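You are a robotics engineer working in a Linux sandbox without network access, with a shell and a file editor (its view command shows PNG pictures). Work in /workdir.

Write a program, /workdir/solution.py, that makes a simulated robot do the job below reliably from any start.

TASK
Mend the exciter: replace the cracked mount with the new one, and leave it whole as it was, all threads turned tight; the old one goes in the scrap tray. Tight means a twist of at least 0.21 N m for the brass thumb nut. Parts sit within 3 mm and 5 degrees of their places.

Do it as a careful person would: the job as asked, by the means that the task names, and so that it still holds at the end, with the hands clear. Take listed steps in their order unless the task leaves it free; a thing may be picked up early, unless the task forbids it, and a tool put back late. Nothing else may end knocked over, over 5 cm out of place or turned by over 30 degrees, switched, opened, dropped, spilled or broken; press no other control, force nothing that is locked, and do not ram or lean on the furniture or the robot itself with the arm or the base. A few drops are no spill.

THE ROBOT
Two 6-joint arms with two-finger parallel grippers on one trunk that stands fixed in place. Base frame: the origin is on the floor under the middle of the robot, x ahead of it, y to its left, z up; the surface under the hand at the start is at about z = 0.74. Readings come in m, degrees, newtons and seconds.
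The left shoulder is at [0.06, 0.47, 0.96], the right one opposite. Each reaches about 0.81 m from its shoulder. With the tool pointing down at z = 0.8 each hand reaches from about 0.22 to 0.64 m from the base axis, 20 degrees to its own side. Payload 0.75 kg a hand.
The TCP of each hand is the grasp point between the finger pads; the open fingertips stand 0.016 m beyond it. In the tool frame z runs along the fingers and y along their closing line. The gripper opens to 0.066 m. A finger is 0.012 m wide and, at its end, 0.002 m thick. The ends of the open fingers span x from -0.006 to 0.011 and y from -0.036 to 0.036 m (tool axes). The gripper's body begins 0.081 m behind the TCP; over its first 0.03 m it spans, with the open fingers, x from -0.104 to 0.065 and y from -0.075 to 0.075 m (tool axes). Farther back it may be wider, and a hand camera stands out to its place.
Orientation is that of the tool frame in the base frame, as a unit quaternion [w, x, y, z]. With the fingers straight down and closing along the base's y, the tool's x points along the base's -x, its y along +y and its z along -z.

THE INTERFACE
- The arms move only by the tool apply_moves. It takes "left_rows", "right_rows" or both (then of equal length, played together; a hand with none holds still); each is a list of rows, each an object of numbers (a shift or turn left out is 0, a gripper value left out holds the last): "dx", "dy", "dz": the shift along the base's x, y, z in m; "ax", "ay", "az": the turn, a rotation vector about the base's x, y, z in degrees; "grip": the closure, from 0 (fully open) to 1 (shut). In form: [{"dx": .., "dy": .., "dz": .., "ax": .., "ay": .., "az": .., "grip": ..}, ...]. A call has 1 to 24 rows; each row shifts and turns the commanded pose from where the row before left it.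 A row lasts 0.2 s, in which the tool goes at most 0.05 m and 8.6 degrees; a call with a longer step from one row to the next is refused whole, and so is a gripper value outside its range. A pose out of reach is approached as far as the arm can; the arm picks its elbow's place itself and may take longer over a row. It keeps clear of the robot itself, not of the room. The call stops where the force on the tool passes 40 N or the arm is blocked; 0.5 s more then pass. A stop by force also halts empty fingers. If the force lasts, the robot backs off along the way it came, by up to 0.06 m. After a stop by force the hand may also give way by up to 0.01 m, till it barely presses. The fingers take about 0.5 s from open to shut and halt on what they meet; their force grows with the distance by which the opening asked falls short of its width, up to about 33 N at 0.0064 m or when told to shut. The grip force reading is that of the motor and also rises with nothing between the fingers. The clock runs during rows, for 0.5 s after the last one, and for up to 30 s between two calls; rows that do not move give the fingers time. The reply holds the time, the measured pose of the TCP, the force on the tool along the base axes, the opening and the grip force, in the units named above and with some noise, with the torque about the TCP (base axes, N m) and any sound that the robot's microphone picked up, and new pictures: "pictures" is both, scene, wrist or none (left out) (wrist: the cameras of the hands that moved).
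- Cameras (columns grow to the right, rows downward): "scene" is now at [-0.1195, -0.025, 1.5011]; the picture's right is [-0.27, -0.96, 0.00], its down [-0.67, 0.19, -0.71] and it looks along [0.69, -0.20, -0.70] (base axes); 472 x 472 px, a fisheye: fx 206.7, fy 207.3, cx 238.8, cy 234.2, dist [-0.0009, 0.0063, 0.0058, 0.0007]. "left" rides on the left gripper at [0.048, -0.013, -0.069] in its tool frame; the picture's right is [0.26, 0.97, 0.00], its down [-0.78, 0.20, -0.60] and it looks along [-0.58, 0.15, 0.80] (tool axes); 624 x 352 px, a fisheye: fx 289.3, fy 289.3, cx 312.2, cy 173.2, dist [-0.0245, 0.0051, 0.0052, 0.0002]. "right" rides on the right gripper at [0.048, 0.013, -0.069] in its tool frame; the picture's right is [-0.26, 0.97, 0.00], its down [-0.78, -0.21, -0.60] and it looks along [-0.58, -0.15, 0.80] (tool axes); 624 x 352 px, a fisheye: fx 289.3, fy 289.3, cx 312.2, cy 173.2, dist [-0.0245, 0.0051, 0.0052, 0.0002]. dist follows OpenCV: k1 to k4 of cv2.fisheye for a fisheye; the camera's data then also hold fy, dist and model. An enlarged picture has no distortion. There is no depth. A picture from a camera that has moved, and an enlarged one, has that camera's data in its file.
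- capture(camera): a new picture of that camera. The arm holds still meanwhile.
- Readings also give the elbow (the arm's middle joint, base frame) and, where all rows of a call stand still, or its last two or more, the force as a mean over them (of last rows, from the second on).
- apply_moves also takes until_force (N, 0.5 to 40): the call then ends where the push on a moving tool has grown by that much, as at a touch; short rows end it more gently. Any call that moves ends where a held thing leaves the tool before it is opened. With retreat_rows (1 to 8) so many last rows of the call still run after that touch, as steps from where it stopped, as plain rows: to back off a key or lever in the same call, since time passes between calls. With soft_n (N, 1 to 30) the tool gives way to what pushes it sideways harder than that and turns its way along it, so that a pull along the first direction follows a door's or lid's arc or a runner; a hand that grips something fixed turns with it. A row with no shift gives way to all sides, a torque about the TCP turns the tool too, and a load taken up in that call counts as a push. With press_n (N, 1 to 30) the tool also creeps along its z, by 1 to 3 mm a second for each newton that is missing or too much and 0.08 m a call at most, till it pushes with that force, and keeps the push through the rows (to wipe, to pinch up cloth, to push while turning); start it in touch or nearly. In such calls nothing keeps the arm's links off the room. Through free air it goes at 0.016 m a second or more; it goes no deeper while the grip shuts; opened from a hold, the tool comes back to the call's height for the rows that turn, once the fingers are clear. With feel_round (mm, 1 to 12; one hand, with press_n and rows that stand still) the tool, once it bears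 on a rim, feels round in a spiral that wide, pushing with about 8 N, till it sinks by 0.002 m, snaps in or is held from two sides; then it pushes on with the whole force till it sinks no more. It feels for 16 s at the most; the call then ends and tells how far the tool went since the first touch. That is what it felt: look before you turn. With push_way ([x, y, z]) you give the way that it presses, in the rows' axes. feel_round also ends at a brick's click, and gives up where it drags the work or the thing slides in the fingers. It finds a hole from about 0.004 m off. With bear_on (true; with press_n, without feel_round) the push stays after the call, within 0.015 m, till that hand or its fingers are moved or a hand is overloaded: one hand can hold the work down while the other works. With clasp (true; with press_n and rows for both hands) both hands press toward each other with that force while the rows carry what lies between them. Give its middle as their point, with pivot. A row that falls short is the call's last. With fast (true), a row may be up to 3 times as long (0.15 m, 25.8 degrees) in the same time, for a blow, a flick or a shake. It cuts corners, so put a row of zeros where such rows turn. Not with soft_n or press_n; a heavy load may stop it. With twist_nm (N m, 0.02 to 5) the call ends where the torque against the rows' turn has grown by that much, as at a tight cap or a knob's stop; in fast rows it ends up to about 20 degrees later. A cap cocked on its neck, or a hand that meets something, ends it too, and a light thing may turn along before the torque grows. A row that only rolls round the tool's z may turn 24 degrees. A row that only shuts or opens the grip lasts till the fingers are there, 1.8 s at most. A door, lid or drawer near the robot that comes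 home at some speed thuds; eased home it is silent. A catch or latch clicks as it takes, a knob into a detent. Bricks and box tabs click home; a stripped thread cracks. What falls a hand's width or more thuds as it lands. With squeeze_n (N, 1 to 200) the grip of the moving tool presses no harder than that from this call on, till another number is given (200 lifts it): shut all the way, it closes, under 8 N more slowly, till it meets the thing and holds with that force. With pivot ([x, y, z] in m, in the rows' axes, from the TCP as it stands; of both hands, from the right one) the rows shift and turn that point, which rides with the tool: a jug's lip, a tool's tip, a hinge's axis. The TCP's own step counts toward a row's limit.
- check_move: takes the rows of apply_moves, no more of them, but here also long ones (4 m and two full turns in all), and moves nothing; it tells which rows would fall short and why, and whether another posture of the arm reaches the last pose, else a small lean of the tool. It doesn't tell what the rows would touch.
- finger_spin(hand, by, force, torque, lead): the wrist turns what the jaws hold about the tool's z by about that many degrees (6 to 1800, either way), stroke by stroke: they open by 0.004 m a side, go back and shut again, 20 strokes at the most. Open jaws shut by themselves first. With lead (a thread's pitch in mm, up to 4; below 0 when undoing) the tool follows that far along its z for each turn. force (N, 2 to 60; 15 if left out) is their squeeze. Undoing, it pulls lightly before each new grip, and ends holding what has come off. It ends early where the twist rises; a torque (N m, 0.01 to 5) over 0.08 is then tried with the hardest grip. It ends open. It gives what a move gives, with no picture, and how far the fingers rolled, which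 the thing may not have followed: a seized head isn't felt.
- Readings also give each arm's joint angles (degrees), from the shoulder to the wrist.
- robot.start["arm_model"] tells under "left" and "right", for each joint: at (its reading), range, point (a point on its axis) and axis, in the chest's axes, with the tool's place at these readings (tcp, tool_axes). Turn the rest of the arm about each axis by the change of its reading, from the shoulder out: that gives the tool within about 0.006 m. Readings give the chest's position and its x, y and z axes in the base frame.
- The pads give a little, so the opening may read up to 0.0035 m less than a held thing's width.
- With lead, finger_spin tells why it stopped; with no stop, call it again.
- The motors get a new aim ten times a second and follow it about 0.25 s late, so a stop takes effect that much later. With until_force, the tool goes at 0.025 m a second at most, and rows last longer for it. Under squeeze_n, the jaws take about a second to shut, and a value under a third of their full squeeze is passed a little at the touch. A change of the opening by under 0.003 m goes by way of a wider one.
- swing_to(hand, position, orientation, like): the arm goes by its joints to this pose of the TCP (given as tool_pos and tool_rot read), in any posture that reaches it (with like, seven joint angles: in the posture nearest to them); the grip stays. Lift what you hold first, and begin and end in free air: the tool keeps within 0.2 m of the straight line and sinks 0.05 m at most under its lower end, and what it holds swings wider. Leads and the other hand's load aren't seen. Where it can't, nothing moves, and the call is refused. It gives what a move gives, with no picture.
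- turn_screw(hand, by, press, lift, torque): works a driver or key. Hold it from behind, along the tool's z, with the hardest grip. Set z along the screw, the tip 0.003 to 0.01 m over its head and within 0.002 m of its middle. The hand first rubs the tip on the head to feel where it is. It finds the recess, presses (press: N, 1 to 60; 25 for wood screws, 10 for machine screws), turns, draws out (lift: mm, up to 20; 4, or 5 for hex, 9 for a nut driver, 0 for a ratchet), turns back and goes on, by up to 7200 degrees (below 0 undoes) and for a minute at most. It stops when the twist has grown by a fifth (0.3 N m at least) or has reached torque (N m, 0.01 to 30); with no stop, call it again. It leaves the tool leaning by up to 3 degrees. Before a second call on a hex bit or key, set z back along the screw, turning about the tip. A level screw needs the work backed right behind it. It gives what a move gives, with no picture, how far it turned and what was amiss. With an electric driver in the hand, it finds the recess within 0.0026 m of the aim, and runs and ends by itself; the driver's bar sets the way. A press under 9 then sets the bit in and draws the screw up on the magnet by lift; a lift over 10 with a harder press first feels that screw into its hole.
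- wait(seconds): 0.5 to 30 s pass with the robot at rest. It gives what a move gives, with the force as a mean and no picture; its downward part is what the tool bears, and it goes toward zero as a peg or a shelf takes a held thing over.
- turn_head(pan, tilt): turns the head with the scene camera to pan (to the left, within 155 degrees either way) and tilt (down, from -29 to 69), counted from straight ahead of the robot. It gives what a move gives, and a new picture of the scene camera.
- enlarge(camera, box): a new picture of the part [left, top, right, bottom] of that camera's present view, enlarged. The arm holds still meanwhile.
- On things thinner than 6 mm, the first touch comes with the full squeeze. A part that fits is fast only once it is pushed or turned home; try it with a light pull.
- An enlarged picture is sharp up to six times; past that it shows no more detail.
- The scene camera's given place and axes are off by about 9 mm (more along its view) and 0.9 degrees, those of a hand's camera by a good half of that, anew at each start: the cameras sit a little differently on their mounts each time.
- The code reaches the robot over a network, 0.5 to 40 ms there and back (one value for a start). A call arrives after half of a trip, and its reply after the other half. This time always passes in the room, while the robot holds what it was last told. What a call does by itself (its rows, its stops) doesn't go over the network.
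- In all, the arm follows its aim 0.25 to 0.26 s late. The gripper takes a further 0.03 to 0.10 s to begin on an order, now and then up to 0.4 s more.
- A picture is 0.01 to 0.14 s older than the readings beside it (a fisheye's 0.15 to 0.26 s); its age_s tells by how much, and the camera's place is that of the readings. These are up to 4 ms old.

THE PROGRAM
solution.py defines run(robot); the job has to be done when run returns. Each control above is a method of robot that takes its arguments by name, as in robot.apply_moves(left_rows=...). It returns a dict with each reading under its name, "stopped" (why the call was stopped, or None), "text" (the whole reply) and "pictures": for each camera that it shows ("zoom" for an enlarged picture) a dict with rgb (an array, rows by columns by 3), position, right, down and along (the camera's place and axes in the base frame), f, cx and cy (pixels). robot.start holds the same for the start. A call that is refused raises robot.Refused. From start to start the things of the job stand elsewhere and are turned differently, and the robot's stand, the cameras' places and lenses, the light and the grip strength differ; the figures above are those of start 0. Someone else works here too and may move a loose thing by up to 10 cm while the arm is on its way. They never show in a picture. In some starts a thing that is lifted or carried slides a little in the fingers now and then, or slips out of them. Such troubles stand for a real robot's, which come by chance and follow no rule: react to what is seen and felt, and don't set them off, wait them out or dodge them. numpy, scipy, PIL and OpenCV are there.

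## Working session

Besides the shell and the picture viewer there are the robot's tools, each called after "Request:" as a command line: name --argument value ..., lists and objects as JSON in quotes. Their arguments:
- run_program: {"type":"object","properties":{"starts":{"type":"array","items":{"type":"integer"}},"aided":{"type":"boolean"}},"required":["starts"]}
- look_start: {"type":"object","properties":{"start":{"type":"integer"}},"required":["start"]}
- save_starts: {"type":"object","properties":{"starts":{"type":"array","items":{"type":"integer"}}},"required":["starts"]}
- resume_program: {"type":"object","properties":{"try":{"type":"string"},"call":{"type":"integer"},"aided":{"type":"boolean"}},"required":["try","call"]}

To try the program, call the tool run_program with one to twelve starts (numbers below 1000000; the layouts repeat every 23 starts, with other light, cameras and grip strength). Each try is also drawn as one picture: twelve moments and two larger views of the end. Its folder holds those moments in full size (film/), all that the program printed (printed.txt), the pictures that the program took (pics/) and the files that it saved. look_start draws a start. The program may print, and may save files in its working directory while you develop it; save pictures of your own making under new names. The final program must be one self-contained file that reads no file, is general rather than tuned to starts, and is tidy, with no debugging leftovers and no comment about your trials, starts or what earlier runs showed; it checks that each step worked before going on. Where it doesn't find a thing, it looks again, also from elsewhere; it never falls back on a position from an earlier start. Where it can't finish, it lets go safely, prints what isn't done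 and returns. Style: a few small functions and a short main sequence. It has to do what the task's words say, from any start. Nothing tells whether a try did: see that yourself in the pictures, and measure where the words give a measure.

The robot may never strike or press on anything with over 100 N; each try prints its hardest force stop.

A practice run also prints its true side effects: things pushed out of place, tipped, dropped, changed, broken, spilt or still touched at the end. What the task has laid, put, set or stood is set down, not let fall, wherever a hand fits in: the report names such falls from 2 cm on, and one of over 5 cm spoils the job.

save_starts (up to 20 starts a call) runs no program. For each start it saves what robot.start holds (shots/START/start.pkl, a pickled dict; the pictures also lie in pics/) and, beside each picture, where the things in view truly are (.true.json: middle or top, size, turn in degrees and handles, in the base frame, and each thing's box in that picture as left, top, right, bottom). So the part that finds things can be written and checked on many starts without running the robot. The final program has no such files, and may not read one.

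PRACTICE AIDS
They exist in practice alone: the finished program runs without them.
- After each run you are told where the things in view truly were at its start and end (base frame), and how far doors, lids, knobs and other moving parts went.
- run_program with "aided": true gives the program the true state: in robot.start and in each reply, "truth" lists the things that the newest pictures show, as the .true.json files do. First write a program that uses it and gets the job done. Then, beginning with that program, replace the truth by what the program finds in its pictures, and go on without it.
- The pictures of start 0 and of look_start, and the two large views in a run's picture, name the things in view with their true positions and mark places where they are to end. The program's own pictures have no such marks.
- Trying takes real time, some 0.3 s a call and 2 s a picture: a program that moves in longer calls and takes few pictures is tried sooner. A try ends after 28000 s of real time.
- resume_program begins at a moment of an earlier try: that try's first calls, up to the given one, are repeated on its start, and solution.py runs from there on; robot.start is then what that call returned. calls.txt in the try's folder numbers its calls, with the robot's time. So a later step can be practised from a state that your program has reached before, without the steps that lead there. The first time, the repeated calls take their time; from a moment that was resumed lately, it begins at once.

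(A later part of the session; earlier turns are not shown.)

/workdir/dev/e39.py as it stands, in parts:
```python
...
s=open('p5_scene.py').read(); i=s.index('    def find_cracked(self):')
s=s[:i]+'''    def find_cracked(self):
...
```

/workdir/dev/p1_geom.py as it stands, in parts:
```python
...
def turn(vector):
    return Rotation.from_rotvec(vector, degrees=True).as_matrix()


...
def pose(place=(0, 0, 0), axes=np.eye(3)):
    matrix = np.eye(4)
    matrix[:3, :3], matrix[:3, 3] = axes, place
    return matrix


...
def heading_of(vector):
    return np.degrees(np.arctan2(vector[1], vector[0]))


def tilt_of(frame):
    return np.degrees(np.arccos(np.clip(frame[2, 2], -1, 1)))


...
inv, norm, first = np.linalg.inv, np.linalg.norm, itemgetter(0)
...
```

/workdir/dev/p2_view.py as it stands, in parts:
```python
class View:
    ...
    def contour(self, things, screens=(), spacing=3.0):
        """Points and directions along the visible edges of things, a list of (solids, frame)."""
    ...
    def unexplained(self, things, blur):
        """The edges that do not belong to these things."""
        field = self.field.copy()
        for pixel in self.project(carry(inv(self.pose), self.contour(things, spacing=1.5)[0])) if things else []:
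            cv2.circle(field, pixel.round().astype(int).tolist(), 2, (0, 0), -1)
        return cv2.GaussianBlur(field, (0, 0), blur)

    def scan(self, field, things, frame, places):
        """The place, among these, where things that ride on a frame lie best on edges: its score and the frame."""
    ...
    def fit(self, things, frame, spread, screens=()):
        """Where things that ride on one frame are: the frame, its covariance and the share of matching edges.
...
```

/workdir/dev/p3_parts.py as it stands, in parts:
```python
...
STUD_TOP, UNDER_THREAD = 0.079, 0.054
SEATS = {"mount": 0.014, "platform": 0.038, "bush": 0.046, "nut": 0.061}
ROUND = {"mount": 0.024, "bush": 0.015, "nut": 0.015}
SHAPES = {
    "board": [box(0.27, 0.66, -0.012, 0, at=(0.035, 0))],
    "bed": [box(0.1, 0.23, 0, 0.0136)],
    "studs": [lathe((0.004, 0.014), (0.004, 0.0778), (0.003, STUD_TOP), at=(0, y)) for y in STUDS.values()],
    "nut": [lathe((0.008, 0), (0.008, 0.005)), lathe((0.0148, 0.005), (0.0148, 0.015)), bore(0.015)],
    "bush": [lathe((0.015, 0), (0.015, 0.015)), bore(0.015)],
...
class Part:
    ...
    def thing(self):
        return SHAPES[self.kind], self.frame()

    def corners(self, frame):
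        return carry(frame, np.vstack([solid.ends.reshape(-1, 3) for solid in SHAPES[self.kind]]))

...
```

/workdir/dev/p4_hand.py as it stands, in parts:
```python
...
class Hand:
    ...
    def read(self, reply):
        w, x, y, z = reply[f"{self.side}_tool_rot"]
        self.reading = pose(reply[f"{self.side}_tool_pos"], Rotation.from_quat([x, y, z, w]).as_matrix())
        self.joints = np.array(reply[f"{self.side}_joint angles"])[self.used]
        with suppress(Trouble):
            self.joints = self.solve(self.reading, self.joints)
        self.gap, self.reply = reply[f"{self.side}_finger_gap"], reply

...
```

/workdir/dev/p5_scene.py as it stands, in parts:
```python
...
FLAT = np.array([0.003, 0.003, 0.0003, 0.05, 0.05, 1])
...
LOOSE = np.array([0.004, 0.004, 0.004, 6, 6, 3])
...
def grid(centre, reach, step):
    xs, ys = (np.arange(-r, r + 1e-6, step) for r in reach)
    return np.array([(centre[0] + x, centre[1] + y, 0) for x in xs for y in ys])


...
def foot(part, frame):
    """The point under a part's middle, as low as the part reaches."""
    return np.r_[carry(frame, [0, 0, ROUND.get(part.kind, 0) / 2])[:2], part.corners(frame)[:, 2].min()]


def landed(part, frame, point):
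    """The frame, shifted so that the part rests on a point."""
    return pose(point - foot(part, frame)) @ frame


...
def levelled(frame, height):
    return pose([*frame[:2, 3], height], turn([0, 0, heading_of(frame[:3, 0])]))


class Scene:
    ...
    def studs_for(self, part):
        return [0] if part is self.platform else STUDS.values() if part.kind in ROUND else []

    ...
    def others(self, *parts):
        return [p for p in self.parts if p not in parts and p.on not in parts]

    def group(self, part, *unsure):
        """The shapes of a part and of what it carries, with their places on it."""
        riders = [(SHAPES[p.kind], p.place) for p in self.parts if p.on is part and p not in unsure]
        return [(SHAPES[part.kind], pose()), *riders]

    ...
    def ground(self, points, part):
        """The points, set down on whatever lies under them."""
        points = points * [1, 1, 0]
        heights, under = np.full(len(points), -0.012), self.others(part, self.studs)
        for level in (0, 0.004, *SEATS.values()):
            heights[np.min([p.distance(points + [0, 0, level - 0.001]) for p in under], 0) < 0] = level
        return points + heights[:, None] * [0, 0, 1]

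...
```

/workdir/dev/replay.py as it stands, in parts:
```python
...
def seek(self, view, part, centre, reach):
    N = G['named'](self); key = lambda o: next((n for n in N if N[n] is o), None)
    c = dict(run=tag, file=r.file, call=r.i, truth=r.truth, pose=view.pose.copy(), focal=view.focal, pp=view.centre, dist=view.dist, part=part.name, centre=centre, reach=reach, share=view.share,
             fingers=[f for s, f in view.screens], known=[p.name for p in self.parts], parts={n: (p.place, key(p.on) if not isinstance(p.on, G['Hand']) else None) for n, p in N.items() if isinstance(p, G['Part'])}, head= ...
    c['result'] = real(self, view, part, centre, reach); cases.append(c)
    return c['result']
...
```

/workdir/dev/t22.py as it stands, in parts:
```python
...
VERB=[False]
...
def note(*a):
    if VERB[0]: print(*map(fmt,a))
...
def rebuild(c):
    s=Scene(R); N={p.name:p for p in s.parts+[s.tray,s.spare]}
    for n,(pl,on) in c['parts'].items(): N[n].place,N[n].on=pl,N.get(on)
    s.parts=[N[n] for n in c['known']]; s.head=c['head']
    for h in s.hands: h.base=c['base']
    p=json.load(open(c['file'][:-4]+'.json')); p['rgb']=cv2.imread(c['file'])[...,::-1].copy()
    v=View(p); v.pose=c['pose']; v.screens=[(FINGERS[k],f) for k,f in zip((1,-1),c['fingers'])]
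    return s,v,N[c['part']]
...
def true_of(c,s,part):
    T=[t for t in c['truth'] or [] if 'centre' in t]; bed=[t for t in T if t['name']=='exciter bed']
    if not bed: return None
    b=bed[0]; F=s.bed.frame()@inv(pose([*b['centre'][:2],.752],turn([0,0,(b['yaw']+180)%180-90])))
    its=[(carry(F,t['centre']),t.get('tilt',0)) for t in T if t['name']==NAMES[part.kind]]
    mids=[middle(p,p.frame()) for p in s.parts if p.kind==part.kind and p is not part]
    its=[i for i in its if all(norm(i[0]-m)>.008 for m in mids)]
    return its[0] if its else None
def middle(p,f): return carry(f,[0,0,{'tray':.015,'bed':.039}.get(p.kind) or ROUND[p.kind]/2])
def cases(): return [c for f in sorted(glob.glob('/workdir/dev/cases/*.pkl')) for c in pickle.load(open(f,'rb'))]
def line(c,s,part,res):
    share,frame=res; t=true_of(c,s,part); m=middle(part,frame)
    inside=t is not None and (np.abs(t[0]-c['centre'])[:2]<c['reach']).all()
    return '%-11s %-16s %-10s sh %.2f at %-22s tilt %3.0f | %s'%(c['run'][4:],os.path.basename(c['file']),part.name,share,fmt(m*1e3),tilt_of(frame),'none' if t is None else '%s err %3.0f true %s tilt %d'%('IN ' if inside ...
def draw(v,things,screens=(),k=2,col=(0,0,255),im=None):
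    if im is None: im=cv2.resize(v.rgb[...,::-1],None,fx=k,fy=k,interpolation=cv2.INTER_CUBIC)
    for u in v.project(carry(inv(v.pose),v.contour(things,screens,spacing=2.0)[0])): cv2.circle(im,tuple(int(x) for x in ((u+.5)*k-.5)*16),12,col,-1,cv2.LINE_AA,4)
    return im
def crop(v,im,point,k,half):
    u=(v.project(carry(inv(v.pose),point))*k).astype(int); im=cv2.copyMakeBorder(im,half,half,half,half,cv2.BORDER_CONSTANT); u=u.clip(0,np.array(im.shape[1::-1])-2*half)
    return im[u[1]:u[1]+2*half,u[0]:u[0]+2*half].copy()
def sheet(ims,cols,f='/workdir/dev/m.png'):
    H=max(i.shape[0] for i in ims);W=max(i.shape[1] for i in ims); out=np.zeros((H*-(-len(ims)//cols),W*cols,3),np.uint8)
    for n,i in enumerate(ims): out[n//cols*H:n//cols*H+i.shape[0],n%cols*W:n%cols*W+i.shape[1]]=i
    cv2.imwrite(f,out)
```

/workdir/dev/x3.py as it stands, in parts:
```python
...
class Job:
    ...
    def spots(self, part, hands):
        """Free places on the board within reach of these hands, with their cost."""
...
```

View /workdir/dev/m.png

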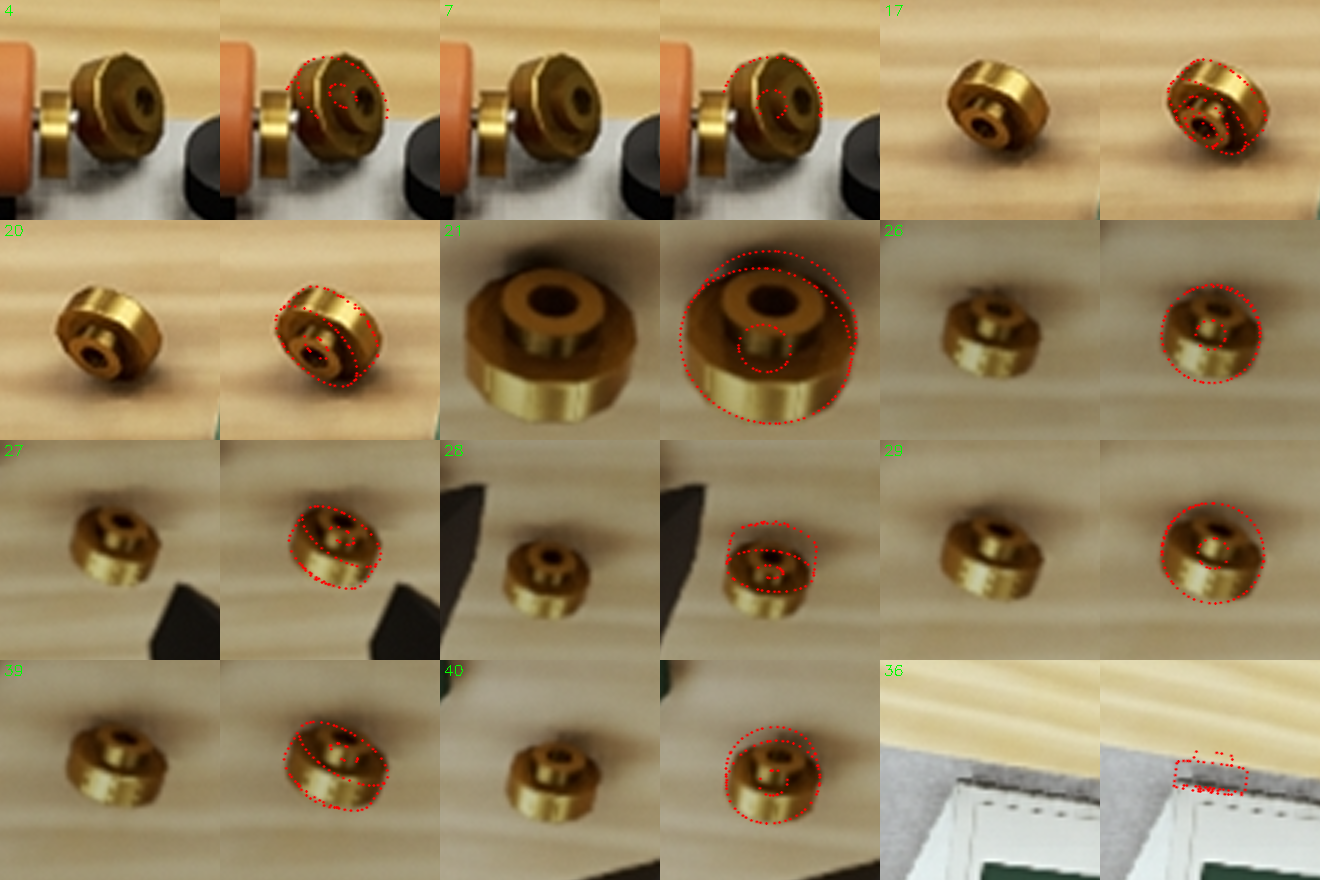

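```bash
cd /workdir/dev; cat replay.out; python - <<'EOF'
exec(open('/workdir/dev/t22.py').read())
C=[c for c in cases() if c['run'] in('043_start1','043_start10')]; ims=[]
for i in (21,26,28,29,40,49,52):
    c=C[i]; s,v,part=rebuild(c); VERB[0]=True; print('--',i); r=s.seek(v,part,c['centre'],c['reach']); VERB[0]=False
    t=true_of(c,s,part); known=[p.thing() for p in s.others(part)]+v.screens
    best=[]
    for h in range(120,211,15):
        g=landed(part,pose(axes=turn([0,0,h+180])@turn([0,-90,0])),t[0]*[1,1,0])
        f,_,sh=v.fit(s.group(part),g,np.array([.003,.003,.001,2,2,6]),known); best.append((sh,h,f))
    sh,h,f=max(best,key=first); print('   true-ish',sh.round(2),middle(part,f)*1e3,round(tilt_of(f)),round(heading_of(f[:2,2])),len(v.contour([(SHAPES['nut'],f)],known)[0]))
    k=3; raw=cv2.resize(v.rgb[...,::-1],None,fx=k,fy=k,interpolation=cv2.INTER_CUBIC)
    ims+=[crop(v,raw,middle(part,f),k,110),crop(v,draw(v,[(SHAPES[part.kind],f)],known,k=k),middle(part,f),k,110)]
sheet(ims,6)
EOF
```

```text
-- 21
  seek left nut 0.24 0.45 [86.1 147.4 15.5] 94.14
  seek left nut 0.24 0.34 [87.0 152.7 15.3] 91.08
  seek left nut 0.26 0.54 [81.9 152.3 3.3] 21.53
  seek left nut 0.27 0.39 [67.1 153.7 14.7] 89.23
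  seek left nut 0.27 0.37 [69.1 156.5 14.0] 92.26
   true-ish 0.59 [ 79.3 152.3  14.9] 90 165 99
-- 26
  seek left nut 0.23 0.46 [68.7 157.1 14.4] 91.61
  seek left nut 0.24 0.36 [76.0 158.3 4.1] 22.74
  seek left nut 0.26 0.30 [75.1 146.1 2.3] 23.29
  seek left nut 0.28 0.52 [78.0 152.3 -0.0] 0.00
  seek left nut 0.33 0.53 [81.7 152.1 3.7] 24.86
   true-ish 0.76 [ 79.7 151.9  15. ] 90 165 58
-- 28
  seek left nut 0.27 0.35 [67.1 149.9 3.3] 24.67
  seek left nut 0.27 0.55 [65.5 155.1 4.7] 22.08
  seek left nut 0.28 0.38 [76.4 153.2 15.0] 180.00
  seek left nut 0.30 0.33 [70.7 154.5 -0.0] 0.00
  seek left nut 0.31 0.54 [82.2 152.8 3.0] 24.52
   true-ish 0.75 [ 78.8 152.1  15.1] 90 164 51
-- 29
  seek left nut 0.27 0.41 [69.1 157.3 15.3] 90.54
  seek left nut 0.28 0.42 [86.3 147.1 14.6] 88.17
  seek left nut 0.31 0.42 [76.6 158.2 2.9] 24.29
  seek left nut 0.32 0.38 [76.0 152.4 -0.0] 0.00
  seek left nut 0.35 0.62 [81.0 152.5 4.0] 25.67
   true-ish 0.84 [ 79.7 151.8  15.1] 90 165 60
-- 40
  seek left nut 0.26 0.46 [65.9 153.8 3.0] 26.48
  seek left nut 0.26 0.49 [88.5 152.6 14.6] 90.94
  seek left nut 0.30 0.60 [78.6 151.8 0.0] 0.00
  seek left nut 0.31 0.72 [76.3 147.7 4.0] 22.87
  seek left nut 0.35 0.58 [81.3 153.4 3.4] 25.73
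   true-ish 0.87 [ 79.9 152.2  15.1] 90 165 59
-- 49
  seek left nut 0.24 0.53 [67.7 155.8 15.6] 87.29
  seek left nut 0.25 0.29 [68.7 159.8 2.4] 27.06
  seek left nut 0.26 0.58 [79.1 152.7 0.0] 0.00
  seek left nut 0.27 0.53 [85.3 147.6 15.6] 89.65
  seek left nut 0.34 0.49 [80.8 153.1 3.3] 25.50
   true-ish 0.77 [ 79.4 152.1  15. ] 90 164 50
-- 52
  seek left nut 0.22 0.43 [88.0 153.9 14.4] 89.56
  seek left nut 0.24 0.47 [75.3 152.4 2.3] 23.98
  seek left nut 0.29 0.53 [79.0 152.6 0.0] 0.00
  seek left nut 0.30 0.41 [75.3 147.5 3.0] 25.33
  seek left nut 0.33 0.51 [81.7 154.0 3.3] 25.98
   true-ish 0.75 [ 80.3 152.9  15.1] 90 165 62
```

View /workdir/dev/m.png

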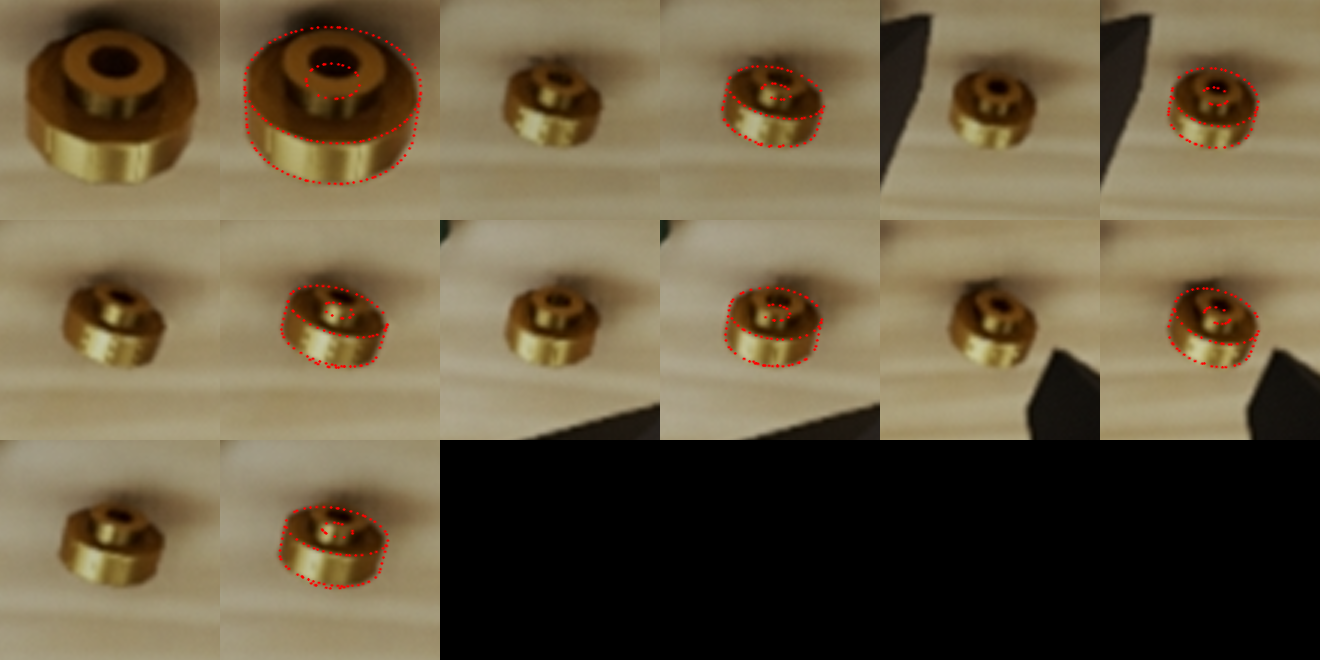

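```bash
sleep 420; cd /workdir/dev; cat replay.out
```

```text
043_start14 calls 323 of 337 cases 15 time 305
043_start7 calls 358 of 372 cases 43 time 351
043_start2 calls 357 of 840 cases 64 time 242
```

```bash
cd /workdir/dev; python - <<'EOF'
exec(open('/workdir/dev/t22.py').read())
C=[c for c in cases() if c['run'] in('043_start14','043_start7','043_start2')]
for i,c in enumerate(C):
    s,v,part=rebuild(c); l=line(c,s,part,c['result'])
    if part.kind in ROUND and ('IN' in l or c['result'][0]>.55): print(i,l)
EOF
```

```text
2 start14     012_zoom.png     new mount  sh 0.83 at [-96.8 271.6 12.0]     tilt   0 | IN  err   2 true [-98.7 270.3 12.0] tilt 0
3 start14     208_zoom.png     left nut   sh 0.87 at [14.4 206.5 7.5]       tilt 180 | IN  err   0 true [14.5 206.5 7.5] tilt 180
5 start14     223_zoom.png     left nut   sh 0.82 at [100.3 157.5 7.5]      tilt 180 | IN  err   1 true [99.8 157.2 7.5] tilt 180
8 start14     300_left.png     left nut   sh 0.43 at [27.6 288.8 7.5]       tilt   0 | IN  err   2 true [28.7 287.3 7.0] tilt 0
9 start14     303_zoom.png     left nut   sh 0.95 at [28.4 288.6 7.5]       tilt   0 | IN  err   1 true [28.7 287.3 7.0] tilt 0
10 start14     324_zoom.png     left nut   sh 0.85 at [110.2 208.3 7.5]      tilt 180 | IN  err   1 true [110.5 208.1 7.0] tilt 180
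11 start14     347_left.png     left nut   sh 0.80 at [14.8 270.4 7.5]       tilt   0 | IN  err   1 true [14.9 270.2 7.0] tilt 0
12 start14     369_zoom.png     left nut   sh 0.69 at [60.7 41.7 7.5]        tilt 180 | IN  err  62 true [18.1 43.2 53.0] tilt 180
19 start2      015_zoom.png     new mount  sh 0.99 at [-113.2 39.7 7.8]      tilt  33 | IN  err   2 true [-114.7 38.0 7.0] tilt 23
49 start2      304_right.png    left nut   sh 0.55 at [-31.3 -176.5 13.9]    tilt  95 | out err 313 true [-193.4 91.0 -4.3] tilt 0
54 start2      324_right.png    left nut   sh 0.57 at [20.6 -203.4 14.9]     tilt  89 | out err 364 true [-193.4 91.0 -4.3] tilt 0
55 start2      327_right.png    left nut   sh 0.59 at [167.1 26.5 10.3]      tilt  31 | out err 366 true [-193.4 91.0 -4.3] tilt 0
81 start7      012_zoom.png     new mount  sh 0.96 at [-34.5 279.7 12.0]     tilt   0 | IN  err   2 true [-32.0 280.0 12.0] tilt 0
82 start7      180_zoom.png     right nut  sh 0.64 at [85.8 -242.2 15.0]     tilt  89 | IN  err   1 true [86.5 -241.7 14.3] tilt 90
84 start7      182_zoom.png     right nut  sh 0.66 at [84.4 -241.8 16.2]     tilt  90 | IN  err   3 true [86.5 -241.7 14.3] tilt 90
86 start7      187_right.png    right nut  sh 0.65 at [91.7 -243.1 14.5]     tilt  91 | IN  err   5 true [86.5 -241.7 14.3] tilt 90
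87 start7      190_right.png    right nut  sh 0.59 at [85.7 -243.5 14.6]     tilt  89 | IN  err   2 true [86.5 -241.7 14.3] tilt 90
88 start7      193_right.png    right nut  sh 0.67 at [90.4 -242.9 14.9]     tilt  91 | IN  err   4 true [86.5 -241.7 14.3] tilt 90
89 start7      197_right.png    right nut  sh 0.62 at [90.5 -243.1 15.1]     tilt  88 | IN  err   4 true [86.5 -241.7 14.3] tilt 90
90 start7      200_right.png    right nut  sh 0.59 at [91.1 -242.8 14.2]     tilt  89 | IN  err   5 true [86.5 -241.7 14.3] tilt 90
96 start7      229_right.png    right nut  sh 0.63 at [89.0 -242.3 7.5]      tilt   0 | IN  err   7 true [86.5 -241.7 14.3] tilt 90
101 start7      248_zoom.png     right nut  sh 0.68 at [85.8 -242.2 15.0]     tilt  89 | IN  err   1 true [86.5 -241.7 14.3] tilt 90
102 start7      270_zoom.png     right nut  sh 0.59 at [23.2 -220.0 21.5]     tilt 180 | IN  err  19 true [35.4 -225.2 7.4] tilt 180
104 start7      272_zoom.png     right nut  sh 0.70 at [30.7 -224.2 7.5]      tilt   0 | IN  err   5 true [35.4 -225.2 7.4] tilt 180
105 start7      277_right.png    right nut  sh 0.66 at [35.9 -225.1 7.5]      tilt 180 | IN  err   1 true [35.4 -225.2 7.4] tilt 180
106 start7      284_zoom.png     right nut  sh 0.62 at [31.4 -225.1 10.6]     tilt  22 | IN  err   5 true [35.4 -225.2 7.4] tilt 180
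108 start7      286_zoom.png     right nut  sh 0.65 at [30.9 -225.5 10.7]     tilt  22 | IN  err   6 true [35.4 -225.2 7.4] tilt 180
110 start7      290_right.png    right nut  sh 0.65 at [35.6 -224.8 7.5]      tilt 180 | IN  err   0 true [35.4 -225.2 7.4] tilt 180
111 start7      293_right.png    right nut  sh 0.84 at [32.5 -231.1 12.9]     tilt  93 | IN  err   9 true [35.4 -225.2 7.4] tilt 180
114 start7      306_zoom.png     right nut  sh 0.63 at [36.2 -225.9 7.4]      tilt 180 | IN  err   1 true [36.2 -225.5 7.0] tilt 180
115 start7      307_zoom.png     right nut  sh 0.82 at [35.7 -225.6 7.5]      tilt 180 | IN  err   1 true [36.2 -225.5 7.0] tilt 180
116 start7      355_right.png    right nut  sh 0.66 at [115.8 -285.7 7.6]     tilt   0 | IN  err   1 true [115.8 -284.6 7.0] tilt 0
117 start7      359_zoom.png     right nut  sh 0.88 at [115.4 -285.4 7.5]     tilt   0 | IN  err   1 true [115.8 -284.6 7.0] tilt 0
118 start7      379_zoom.png     right nut  sh 0.80 at [56.0 -281.2 15.2]     tilt  90 | IN  err   4 true [52.8 -283.3 14.0] tilt 90
119 start7      401_right.png    right nut  sh 0.84 at [103.5 -295.3 -1.4]    tilt   0 | IN  err   8 true [102.9 -294.8 7.0] tilt 180
```

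```bash
cd /workdir/dev; cat > t23.py <<'EOF'
exec(open('/workdir/dev/t22.py').read())
def att2(part, step):
    if part.kind not in ROUND:
        return [pose(axes=turn([0, 0, heading])) for heading in range(-90, 90, 6)]
    tilts = [(0, 0), *[(25, heading) for heading in range(0, 360, 3 * step)]]
    tilts += [(90, heading) for heading in range(0, 360 if part.kind == "nut" else 180, step)]
    tilts += [(180, 0), *[(130, heading) for heading in range(0, 360, 3 * step) if P['t130']]] * (part.kind == "nut")
    frames = [pose(axes=turn([0, 0, heading]) @ turn([0, tilt, 0])) for tilt, heading in tilts]
    return [landed(part, frame, np.zeros(3)) for frame in frames]
P=dict(t130=0,fine=.6,step=15,top=5,spots=3)
def seek(self, view, part, centre, reach):
    known, group = [p.thing() for p in self.others(part)] + view.screens, self.group(part)
    coarse, fine = (view.unexplained(known, max(.8,view.focal[0] * blur / norm(view.pose[:3, 3] - centre))) for blur in (0.002, P['fine']/1000))
    stacked = [(0, y, z) for y in self.studs_for(part) for z in np.arange(SEATS["mount"], STUD_TOP + 0.002, 0.003)]
    places = np.vstack([self.ground(grid(centre, reach, 0.003), part), *map(self.on_bed, stacked)])
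    places, matches = places[(np.abs(places - centre)[:, :2] < np.add(reach, 0.002)).all(1)], []
    band=np.digitize(places[:,2],[-.006,.008,.03]); spots=[]
    for b in np.unique(band):
        spots.append(max((view.scan(coarse, group, pose(centre) @ frame, places[band==b]) for frame in att2(part,60)),key=first))
    guesses=[]
    for score,f in sorted(spots,key=first)[-P['spots']:]:
        spot=foot(part,f); note('  spot',score,spot*1e3)
        near=grid(spot,(.012,.012),.001)+[0,0,spot[2]]
        guesses += [view.scan(fine, group, pose(spot*[1,1,0]) @ frame, near) for frame in att2(part,P['step'])]
    for score, guess in sorted(guesses, key=first)[-P['top']:]:
        frame, _, share = view.fit(group, guess, LOOSE/2, known)
        if not 8 < tilt_of(frame) < 172:
            low = part.corners(frame).mean(0) * [1, 1, 0]
            level = self.ground(low[None], part)[0]
            flat = levelled(frame, frame[2, 3]) @ pose(axes=turn([180 * (tilt_of(frame) > 90), 0, 0]))
            if abs(part.corners(flat)[:, 2].min() - level[2]) < 0.005:
                flat = landed(part, flat, np.r_[flat[:2, 3], level[2]])
            frame, _, share = view.fit(group, flat, FLAT, known)
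        edges = len(view.contour([(solids, frame @ place) for solids, place in group], known)[0])
        note('  seek', part.name, score, share, middle(part,frame) * 1e3, tilt_of(frame), heading_of(frame[:2,2]), edges)
        matches.append(((share - 0.45) * edges, share, frame, score))
    m=max(matches, key=first); seek.score=m[3]
    return m[1:3]
def hard():
    out=[]
    for c in cases():
        s,v,part=rebuild(c); t=true_of(c,s,part)
        if part.kind in ROUND and t is not None and (np.abs(t[0]-c['centre'])[:2]<c['reach']).all(): out.append((c,s,v,part,t))
    return out
def good(part,f,t): return norm(middle(part,f)-t[0])<.0075 and min(abs(tilt_of(f)-t[1]), 180 if part.kind=='nut' else abs(180-tilt_of(f)-t[1]))<18
EOF
cat > t24.py <<'EOF'
exec(open('/workdir/dev/t23.py').read())
P.update(eval('dict(%s)'%sys.argv[1])); n=[0,0,0,0,0]; t0=time.time()
for i,(c,s,v,part,t) in enumerate(hard()):
    if t[1]==0 and c['result'][0]>.75 and good(part,c['result'][1],t): continue
    r=seek(s,v,part,c['centre'],c['reach']); a,b=good(part,c['result'][1],t),good(part,r[1],t)
    n=np.add(n,[1,a,b,a and c['result'][0]>.67,b and r[0]>.67])
    print(i,'old %s %.2f'%('ok ' if a else 'BAD',c['result'][0]),'new','ok ' if b else 'BAD','sc %.2f'%seek.score,line(c,s,part,r)[5:].replace('.png','').replace('  ',' '),'h%.0f'%heading_of(r[1][:2,2]),flush=True)
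print(n,time.time()-t0)
EOF
cat replay.out; OMP_NUM_THREADS=1 python t24.py "" | cut -c1-175
```

```text
043_start14 calls 323 of 337 cases 15 time 305
043_start7 calls 358 of 372 cases 43 time 351
043_start2 calls 357 of 840 cases 64 time 242
0 old ok  0.80 new ok  sc 0.57 1   012_zoom   new mount sh 0.72 at [-109.2 263.1 7.3]   tilt 26 | IN err  3 true [-110.2 261.3 9.0] tilt 38 h-179
2 old BAD 0.59 new BAD sc 0.41 1   198_zoom   right nut sh 0.68 at [48.8 -43.7 24.2]   tilt 25 | IN err 51 true [15.4 -45.8 62.2] tilt 127 h179
3 old BAD 0.71 new BAD sc 0.42 1   201_zoom   right nut sh 0.61 at [48.6 -43.0 24.1]   tilt 25 | IN err 51 true [15.4 -45.8 62.2] tilt 127 h179
5 old ok  0.84 new ok  sc 0.63 10   186_zoom   left nut  sh 0.84 at [37.9 266.8 7.5]    tilt 180 | IN err  3 true [35.1 266.2 6.7] tilt 180 h38
6 old ok  0.41 new ok  sc 0.61 10   237_left   left nut  sh 0.80 at [46.1 254.9 7.5]    tilt  0 | IN err  3 true [43.9 253.1 6.7] tilt 0 h-50
9 old ok  0.61 new ok  sc 0.56 10   286_zoom   left nut  sh 0.71 at [74.9 152.7 14.9]   tilt 89 | IN err  1 true [75.0 152.8 13.8] tilt 90 h-15
10 old ok  0.58 new ok  sc 0.47 10   287_zoom   left nut  sh 0.83 at [79.7 151.3 14.8]   tilt 91 | IN err  5 true [75.0 152.8 13.8] tilt 90 h165
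11 old BAD 0.54 new ok  sc 0.53 10   295_left   left nut  sh 0.71 at [75.5 153.0 13.9]   tilt 90 | IN err  1 true [75.0 152.8 13.8] tilt 90 h-15
12 old ok  0.58 new ok  sc 0.54 10   301_zoom   left nut  sh 0.76 at [75.4 152.9 14.4]   tilt 90 | IN err  1 true [75.0 152.8 13.8] tilt 90 h-15
13 old ok  0.66 new ok  sc 0.47 10   302_zoom   left nut  sh 0.83 at [79.7 151.3 14.8]   tilt 91 | IN err  5 true [75.0 152.8 13.8] tilt 90 h165
14 old BAD 0.53 new ok  sc 0.46 10   308_left   left nut  sh 0.83 at [80.3 151.7 14.3]   tilt 91 | IN err  5 true [75.0 152.8 13.8] tilt 90 h165
15 old ok  0.55 new ok  sc 0.47 10   311_left   left nut  sh 0.72 at [74.8 152.7 14.5]   tilt 89 | IN err  1 true [75.0 152.8 13.8] tilt 90 h-15
16 old BAD 0.55 new ok  sc 0.51 10   314_left   left nut  sh 0.71 at [75.0 153.4 14.7]   tilt 89 | IN err  1 true [75.0 152.8 13.8] tilt 90 h-15
17 old BAD 0.62 new ok  sc 0.46 10   317_left   left nut  sh 0.84 at [80.2 151.9 14.4]   tilt 90 | IN err  5 true [75.0 152.8 13.8] tilt 90 h165
18 old BAD 0.47 new ok  sc 0.52 10   320_left   left nut  sh 0.76 at [75.5 153.5 14.8]   tilt 89 | IN err  1 true [75.0 152.8 13.8] tilt 90 h-15
19 old ok  0.47 new ok  sc 0.50 10   362_left   left nut  sh 0.71 at [75.5 152.9 14.7]   tilt 89 | IN err  1 true [75.0 152.8 13.8] tilt 90 h-15
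20 old BAD 0.72 new ok  sc 0.44 10   365_left   left nut  sh 0.77 at [75.7 153.2 14.4]   tilt 90 | IN err  1 true [75.0 152.8 13.8] tilt 90 h-15
21 old ok  0.45 new BAD sc 0.36 10   378_zoom   left nut  sh 0.64 at [126.1 126.5 10.1]   tilt 26 | IN err 57 true [75.6 153.4 14.1] tilt 90 h-56
22 old ok  0.55 new BAD sc 0.26 10   379_zoom   left nut  sh 0.00 at [35.6 0.7 24.2]    tilt 25 | IN err 158 true [75.6 153.4 14.1] tilt 90 h0
23 old ok  0.67 new ok  sc 0.51 10   380_zoom   left nut  sh 0.87 at [80.3 151.9 14.4]   tilt 91 | IN err  5 true [75.6 153.4 14.1] tilt 90 h165
24 old ok  0.59 new ok  sc 0.48 10   386_left   left nut  sh 0.78 at [80.6 152.4 14.3]   tilt 91 | IN err  5 true [75.6 153.4 14.1] tilt 90 h165
25 old BAD 0.58 new ok  sc 0.45 10   389_left   left nut  sh 0.73 at [75.3 153.3 14.5]   tilt 89 | IN err  1 true [75.6 153.4 14.1] tilt 90 h-15
26 old BAD 0.63 new ok  sc 0.46 10   392_left   left nut  sh 0.79 at [78.4 152.4 15.8]   tilt 90 | IN err  3 true [75.6 153.4 14.1] tilt 90 h165
27 old BAD 0.55 new ok  sc 0.51 10   395_left   left nut  sh 0.71 at [76.1 153.4 14.2]   tilt 89 | IN err  1 true [75.6 153.4 14.1] tilt 90 h-15
28 old BAD 0.53 new ok  sc 0.51 10   398_left   left nut  sh 0.71 at [75.9 154.0 14.7]   tilt 90 | IN err  1 true [75.6 153.4 14.1] tilt 90 h-15
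30 old ok  0.87 new ok  sc 0.61 14   208_zoom   left nut  sh 0.88 at [14.4 206.5 7.5]    tilt 180 | IN err  0 true [14.5 206.5 7.5] tilt 180 h30
31 old ok  0.82 new ok  sc 0.66 14   223_zoom   left nut  sh 0.82 at [100.3 157.5 7.5]   tilt 180 | IN err  1 true [99.8 157.2 7.5] tilt 180 h1
32 old ok  0.43 new ok  sc 0.61 14   300_left   left nut  sh 0.87 at [27.7 288.8 7.6]    tilt  0 | IN err  2 true [28.7 287.3 7.0] tilt 0 h-142
34 old ok  0.85 new ok  sc 0.59 14   324_zoom   left nut  sh 0.85 at [110.2 208.3 7.5]   tilt 180 | IN err  1 true [110.5 208.1 7.0] tilt 180 h11
36 old BAD 0.69 new ok  sc 0.50 14   369_zoom   left nut  sh 0.83 at [17.5 42.7 53.5]    tilt 180 | IN err  1 true [18.1 43.2 53.0] tilt 180 h2
37 old ok  0.99 new ok  sc 0.66 2   015_zoom   new mount sh 0.83 at [-115.2 39.7 7.6]   tilt 24 | IN err  2 true [-114.7 38.0 7.0] tilt 23 h-178
39 old ok  0.64 new ok  sc 0.64 7   180_zoom   right nut sh 0.80 at [91.3 -241.3 15.1]   tilt 90 | IN err  5 true [86.5 -241.7 14.3] tilt 90 h-165
40 old ok  0.66 new ok  sc 0.61 7   182_zoom   right nut sh 0.75 at [86.6 -242.3 14.8]   tilt 90 | IN err  1 true [86.5 -241.7 14.3] tilt 90 h15
41 old ok  0.65 new ok  sc 0.59 7   187_right  right nut sh 0.65 at [86.2 -243.0 14.9]   tilt 89 | IN err  2 true [86.5 -241.7 14.3] tilt 90 h15
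42 old ok  0.59 new BAD sc 0.58 7   190_right  right nut sh 0.64 at [89.1 -240.8 10.3]   tilt 25 | IN err  5 true [86.5 -241.7 14.3] tilt 90 h-136
43 old ok  0.67 new ok  sc 0.55 7   193_right  right nut sh 0.78 at [90.9 -241.6 14.8]   tilt 91 | IN err  4 true [86.5 -241.7 14.3] tilt 90 h-165
44 old ok  0.62 new ok  sc 0.55 7   197_right  right nut sh 0.58 at [91.0 -241.2 14.6]   tilt 90 | IN err  4 true [86.5 -241.7 14.3] tilt 90 h-165
45 old ok  0.59 new ok  sc 0.53 7   200_right  right nut sh 0.63 at [86.7 -242.8 14.8]   tilt 91 | IN err  1 true [86.5 -241.7 14.3] tilt 90 h15
46 old BAD 0.63 new ok  sc 0.53 7   229_right  right nut sh 0.69 at [86.2 -242.5 14.8]   tilt 90 | IN err  1 true [86.5 -241.7 14.3] tilt 90 h15
47 old ok  0.68 new ok  sc 0.64 7   248_zoom   right nut sh 0.79 at [91.3 -241.3 15.1]   tilt 90 | IN err  5 true [86.5 -241.7 14.3] tilt 90 h-165
48 old BAD 0.59 new BAD sc 0.44 7   270_zoom   right nut sh 0.57 at [23.2 -220.0 21.5]   tilt 180 | IN err 19 true [35.4 -225.2 7.4] tilt 180 h157
49 old BAD 0.70 new BAD sc 0.46 7   272_zoom   right nut sh 0.61 at [23.7 -219.2 21.5]   tilt 180 | IN err 19 true [35.4 -225.2 7.4] tilt 180 h136
50 old ok  0.66 new ok  sc 0.50 7   277_right  right nut sh 0.67 at [35.9 -225.1 7.5]   tilt 180 | IN err  1 true [35.4 -225.2 7.4] tilt 180 h71
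51 old BAD 0.62 new BAD sc 0.48 7   284_zoom   right nut sh 0.59 at [23.4 -219.3 21.5]   tilt 180 | IN err 19 true [35.4 -225.2 7.4] tilt 180 h136
52 old BAD 0.65 new BAD sc 0.46 7   286_zoom   right nut sh 0.61 at [23.6 -219.1 21.5]   tilt 180 | IN err 19 true [35.4 -225.2 7.4] tilt 180 h141
53 old ok  0.65 new BAD sc 0.51 7   290_right  right nut sh 0.70 at [31.2 -225.6 10.1]   tilt 25 | IN err  5 true [35.4 -225.2 7.4] tilt 180 h-135
54 old BAD 0.84 new BAD sc 0.44 7   293_right  right nut sh 0.60 at [20.6 -233.6 23.7]   tilt 25 | IN err 24 true [35.4 -225.2 7.4] tilt 180 h1
55 old ok  0.63 new BAD sc 0.00 7   306_zoom   right nut sh 0.00 at [40.0 -231.1 14.8]   tilt 90 | IN err 10 true [36.2 -225.5 7.0] tilt 180 h-60
56 old ok  0.82 new ok  sc 0.53 7   307_zoom   right nut sh 0.82 at [35.7 -225.6 7.5]   tilt 180 | IN err  1 true [36.2 -225.5 7.0] tilt 180 h151
57 old ok  0.66 new ok  sc 0.63 7   355_right  right nut sh 0.65 at [115.7 -285.7 7.6]   tilt  0 | IN err  1 true [115.8 -284.6 7.0] tilt 0 h142
59 old ok  0.80 new ok  sc 0.48 7   379_zoom   right nut sh 0.83 at [52.0 -283.4 14.8]   tilt 90 | IN err  1 true [52.8 -283.3 14.0] tilt 90 h30
60 old BAD 0.84 new BAD sc 0.49 7   401_right  right nut sh 0.56 at [100.5 -293.6 9.4]   tilt 24 | IN err  4 true [102.9 -294.8 7.0] tilt 180 h-45
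[52 32 39  9 34] 252.93218207359314
```

```bash
sleep 240; cd /workdir/dev; cat replay.out; ps aux | grep replay.py | grep -v grep | cut -c1-150
```

```text
043_start14 calls 323 of 337 cases 15 time 305
043_start7 calls 358 of 372 cases 43 time 351
043_start2 calls 357 of 840 cases 64 time 242
043_start3 calls 321 of 706 cases 52 time 293
043_start16 calls 289 of 510 cases 32 time 294
043_start13 calls 608 of 821 cases 58 time 511
043_start5 calls 175 of 189 cases 7 time 86
043_start0 calls 501 of 501 cases 16 time 216
agent    11393  0.0  0.1   5260  4184 ?        S    08:09   0:00 sh -c echo 14 7 2 3 13 16 0 5 6 11 | tr " " "\n" | xargs -P 2 -I{} sh -c "python repl
agent    11397  0.0  0.0   3660  2408 ?        S    08:09   0:00 xargs -P 2 -I{} sh -c python replay.py build043.txt ../runs/043_start{} | tail -1
agent    11556  0.0  0.1   5260  4176 ?        S    08:28   0:00 sh -c python replay.py build043.txt ../runs/043_start6 | tail -1
agent    11559  0.0  0.1   5260  4156 ?        S    08:28   0:00 sh -c python replay.py build043.txt ../runs/043_start11 | tail -1
```

```bash
cd /workdir/dev; python - <<'EOF'
exec(open('/workdir/dev/t22.py').read())
C=[c for c in cases() if c['run'] in('043_start3','043_start16','043_start13','043_start5','043_start0')]; ims=[]
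for i,c in enumerate(C):
    s,v,part=rebuild(c); l=line(c,s,part,c['result'])
    if part.kind in ROUND and ('IN' in l or c['result'][0]>.6) and not (c['result'][0]>.75 and 'tilt   0' in l and l.endswith('tilt 0')): print(i,l.replace('  ',' ').replace('.png',''))
EOF
```

```text
2 start0   012_zoom   new mount sh 0.77 at [-114.7 202.0 8.5]   tilt 24 | IN err  2 true [-114.0 202.0 7.0] tilt 24
3 start0   271_zoom   left nut  sh 0.76 at [52.5 156.9 7.5]    tilt 180 | IN err  1 true [52.7 156.5 6.7] tilt 180
6 start0   367_zoom   left nut  sh 0.75 at [-21.9 226.0 15.1]   tilt 92 | IN err  2 true [-20.0 225.8 13.7] tilt 90
7 start0   392_left   left nut  sh 0.62 at [-27.0 294.7 6.6]   tilt 21 | IN err  1 true [-26.8 293.8 6.6] tilt 0
18 start13   012_zoom   new mount sh 0.95 at [-117.3 115.0 8.0]   tilt 22 | IN err  2 true [-116.0 115.0 6.0] tilt 21
19 start13   184_zoom   right nut sh 0.83 at [94.2 -167.8 7.5]   tilt 180 | IN err  1 true [94.8 -167.7 6.8] tilt 180
21 start13   212_zoom   right nut sh 0.82 at [91.6 -366.3 -4.5]   tilt 180 | IN err  2 true [93.7 -365.7 -5.0] tilt 180
22 start13   265_right  right nut sh 0.72 at [72.4 -278.0 7.4]   tilt  0 | IN err  1 true [73.3 -277.8 6.9] tilt 0
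23 start13   287_zoom   right nut sh 0.65 at [-117.6 22.2 2.1]   tilt 91 | IN err  4 true [-122.0 22.4 1.7] tilt 90
26 start13   291_zoom   right nut sh 0.69 at [-117.9 22.4 2.3]   tilt 91 | IN err  4 true [-122.0 22.4 1.7] tilt 90
27 start13   314_right  right nut sh 0.75 at [79.7 -300.0 1.3]   tilt  0 | IN err  6 true [81.4 -298.7 6.9] tilt 180
28 start13   344_right  right nut sh 0.76 at [90.8 -300.0 7.5]   tilt 180 | IN err  2 true [92.4 -299.7 6.9] tilt 180
30 start13   386_zoom   right nut sh 0.77 at [-34.2 -98.8 24.2]   tilt 27 | IN err  1 true [-33.5 -98.2 24.7] tilt 34
31 start13   456_zoom   right bush sh 0.96 at [-27.5 -219.7 11.5]  tilt  0 | IN err  1 true [-27.2 -219.2 10.9] tilt 180
32 start13   477_zoom   right bush sh 0.70 at [45.8 -254.7 7.5]   tilt  0 | IN err  1 true [46.9 -253.9 6.9] tilt 0
33 start13   527_zoom   new mount sh 0.95 at [-117.1 114.7 7.7]   tilt 23 | IN err  2 true [-116.3 114.6 5.6] tilt 22
34 start13   546_zoom   new mount sh 0.52 at [-20.3 2.5 63.0]    tilt 20 | IN err 159 true [122.9 55.3 17.5] tilt 90
37 start13   550_zoom   new mount sh 0.52 at [126.7 86.5 24.1]   tilt 43 | IN err 32 true [122.9 55.3 17.5] tilt 90
41 start13   562_left   new mount sh 0.36 at [121.1 54.6 19.8]   tilt 88 | IN err  3 true [122.9 55.3 17.5] tilt 90
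42 start13   565_left   new mount sh 0.61 at [120.6 56.6 20.2]   tilt 90 | IN err  4 true [122.9 55.3 17.5] tilt 90
50 start13   598_left   new mount sh 0.39 at [120.2 55.2 19.6]   tilt 88 | IN err  4 true [122.9 55.3 17.5] tilt 90
51 start13   601_left   new mount sh 0.53 at [121.3 56.1 19.9]   tilt 89 | IN err  3 true [122.9 55.3 17.5] tilt 90
55 start13   610_zoom   new mount sh 0.61 at [165.5 91.0 21.3]   tilt 42 | IN err 55 true [123.6 55.8 18.0] tilt 90
56 start13   611_zoom   new mount sh 0.60 at [170.4 90.5 16.7]   tilt 42 | out err 58 true [123.6 55.8 18.0] tilt 90
58 start13   613_zoom   new mount sh 0.34 at [114.3 25.7 20.2]   tilt 23 | IN err 32 true [123.6 55.8 18.0] tilt 90
62 start13   626_left   new mount sh 0.35 at [114.7 60.6 21.1]   tilt 25 | IN err 11 true [123.6 55.8 18.0] tilt 90
63 start13   629_left   new mount sh 0.55 at [123.3 56.4 19.2]   tilt 90 | IN err  1 true [123.6 55.8 18.0] tilt 90
71 start13   662_left   new mount sh 0.35 at [112.1 62.1 18.8]   tilt 28 | IN err 13 true [123.6 55.8 18.0] tilt 90
72 start13   665_left   new mount sh 0.55 at [121.6 56.5 19.9]   tilt 89 | IN err  3 true [123.6 55.8 18.0] tilt 90
76 start16   012_zoom   new mount sh 0.97 at [-120.7 261.6 7.6]   tilt 22 | IN err  2 true [-120.2 261.0 6.0] tilt 21
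78 start16   207_zoom   left nut  sh 0.82 at [-77.9 274.7 7.5]   tilt 180 | IN err  1 true [-77.1 273.9 7.5] tilt 180
79 start16   237_left   left nut  sh 0.56 at [-11.9 277.7 7.6]   tilt  0 | IN err  2 true [-11.1 276.1 7.4] tilt 0
81 start16   262_zoom   left nut  sh 0.57 at [70.4 145.3 14.9]   tilt 91 | IN err  5 true [71.3 149.9 14.4] tilt 90
82 start16   263_zoom   left nut  sh 0.52 at [170.7 262.8 9.6]   tilt 24 | IN err 151 true [71.3 149.9 14.4] tilt 90
84 start16   265_zoom   left nut  sh 0.54 at [-129.7 54.9 2.6]   tilt 96 | IN err 223 true [71.3 149.9 14.4] tilt 90
85 start16   269_left   left nut  sh 0.56 at [69.8 150.8 14.7]   tilt 91 | IN err  2 true [71.3 149.9 14.4] tilt 90
86 start16   272_left   left nut  sh 0.63 at [73.8 147.9 14.6]   tilt 90 | IN err  3 true [71.3 149.9 14.4] tilt 90
87 start16   275_left   left nut  sh 0.68 at [69.2 150.4 15.0]   tilt 89 | IN err  2 true [71.3 149.9 14.4] tilt 90
88 start16   281_left   left nut  sh 0.40 at [71.9 151.1 10.3]   tilt 23 | IN err  4 true [71.3 149.9 14.4] tilt 90
89 start16   287_zoom   left nut  sh 0.63 at [69.4 150.1 10.2]   tilt 23 | IN err  5 true [71.3 149.9 14.4] tilt 90
90 start16   288_zoom   left nut  sh 0.54 at [170.7 262.8 9.5]   tilt 25 | IN err 151 true [71.3 149.9 14.4] tilt 90
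92 start16   290_zoom   left nut  sh 0.54 at [-129.8 54.9 2.6]   tilt 96 | IN err 223 true [71.3 149.9 14.4] tilt 90
93 start16   294_left   left nut  sh 0.57 at [70.3 150.3 13.9]   tilt 88 | IN err  1 true [71.3 149.9 14.4] tilt 90
94 start16   297_left   left nut  sh 0.60 at [68.8 151.1 15.5]   tilt 90 | IN err  3 true [71.3 149.9 14.4] tilt 90
95 start16   300_left   left nut  sh 0.73 at [72.8 147.0 11.4]   tilt 25 | IN err  4 true [71.3 149.9 14.4] tilt 90
98 start16   313_zoom   left nut  sh 0.51 at [75.1 146.5 14.2]   tilt 90 | IN err  5 true [71.7 150.0 14.1] tilt 90
99 start16   314_zoom   left nut  sh 0.43 at [190.5 268.8 -7.3]   tilt 22 | IN err 169 true [71.7 150.0 14.1] tilt 90
100 start16   315_zoom   left nut  sh 0.47 at [64.8 145.3 11.3]   tilt 24 | IN err  9 true [71.7 150.0 14.1] tilt 90
102 start16   317_zoom   left nut  sh 0.51 at [71.2 147.3 16.8]   tilt 89 | IN err  4 true [71.7 150.0 14.1] tilt 90
103 start16   321_left   left nut  sh 0.54 at [70.6 150.7 13.5]   tilt 90 | IN err  1 true [71.7 150.0 14.1] tilt 90
104 start16   324_left   left nut  sh 0.55 at [69.5 151.4 14.9]   tilt 91 | IN err  3 true [71.7 150.0 14.1] tilt 90
105 start16   327_left   left nut  sh 0.69 at [72.6 149.5 11.4]   tilt 24 | IN err  3 true [71.7 150.0 14.1] tilt 90
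109 start3   173_zoom   right nut sh 0.86 at [-134.8 -93.7 -4.5]  tilt 180 | IN err  1 true [-134.4 -94.5 -4.6] tilt 180
110 start3   200_right  right nut sh 0.35 at [65.5 -294.6 7.5]   tilt  0 | IN err  1 true [65.3 -293.8 7.4] tilt 0
135 start3   297_right  right nut sh 0.73 at [-6.0 -191.8 16.2]   tilt 85 | out err 264 true [-206.6 -21.7 -4.6] tilt 180
145 start3   324_right  right nut sh 0.65 at [-37.7 -184.3 11.7]  tilt 99 | out err 234 true [-205.7 -22.1 -5.0] tilt 180
147 start3   330_right  right nut sh 0.61 at [-21.0 -185.2 19.6]  tilt 86 | out err 248 true [-205.7 -22.1 -5.0] tilt 180
151 start3   345_left   right nut sh 0.61 at [-29.0 19.1 61.3]   tilt 90 | out err 193 true [-205.7 -22.1 -5.0] tilt 180
162 start5   210_zoom   right nut sh 0.72 at [98.7 44.7 14.1]    tilt 91 | IN err  1 true [97.5 45.4 14.2] tilt 90
```

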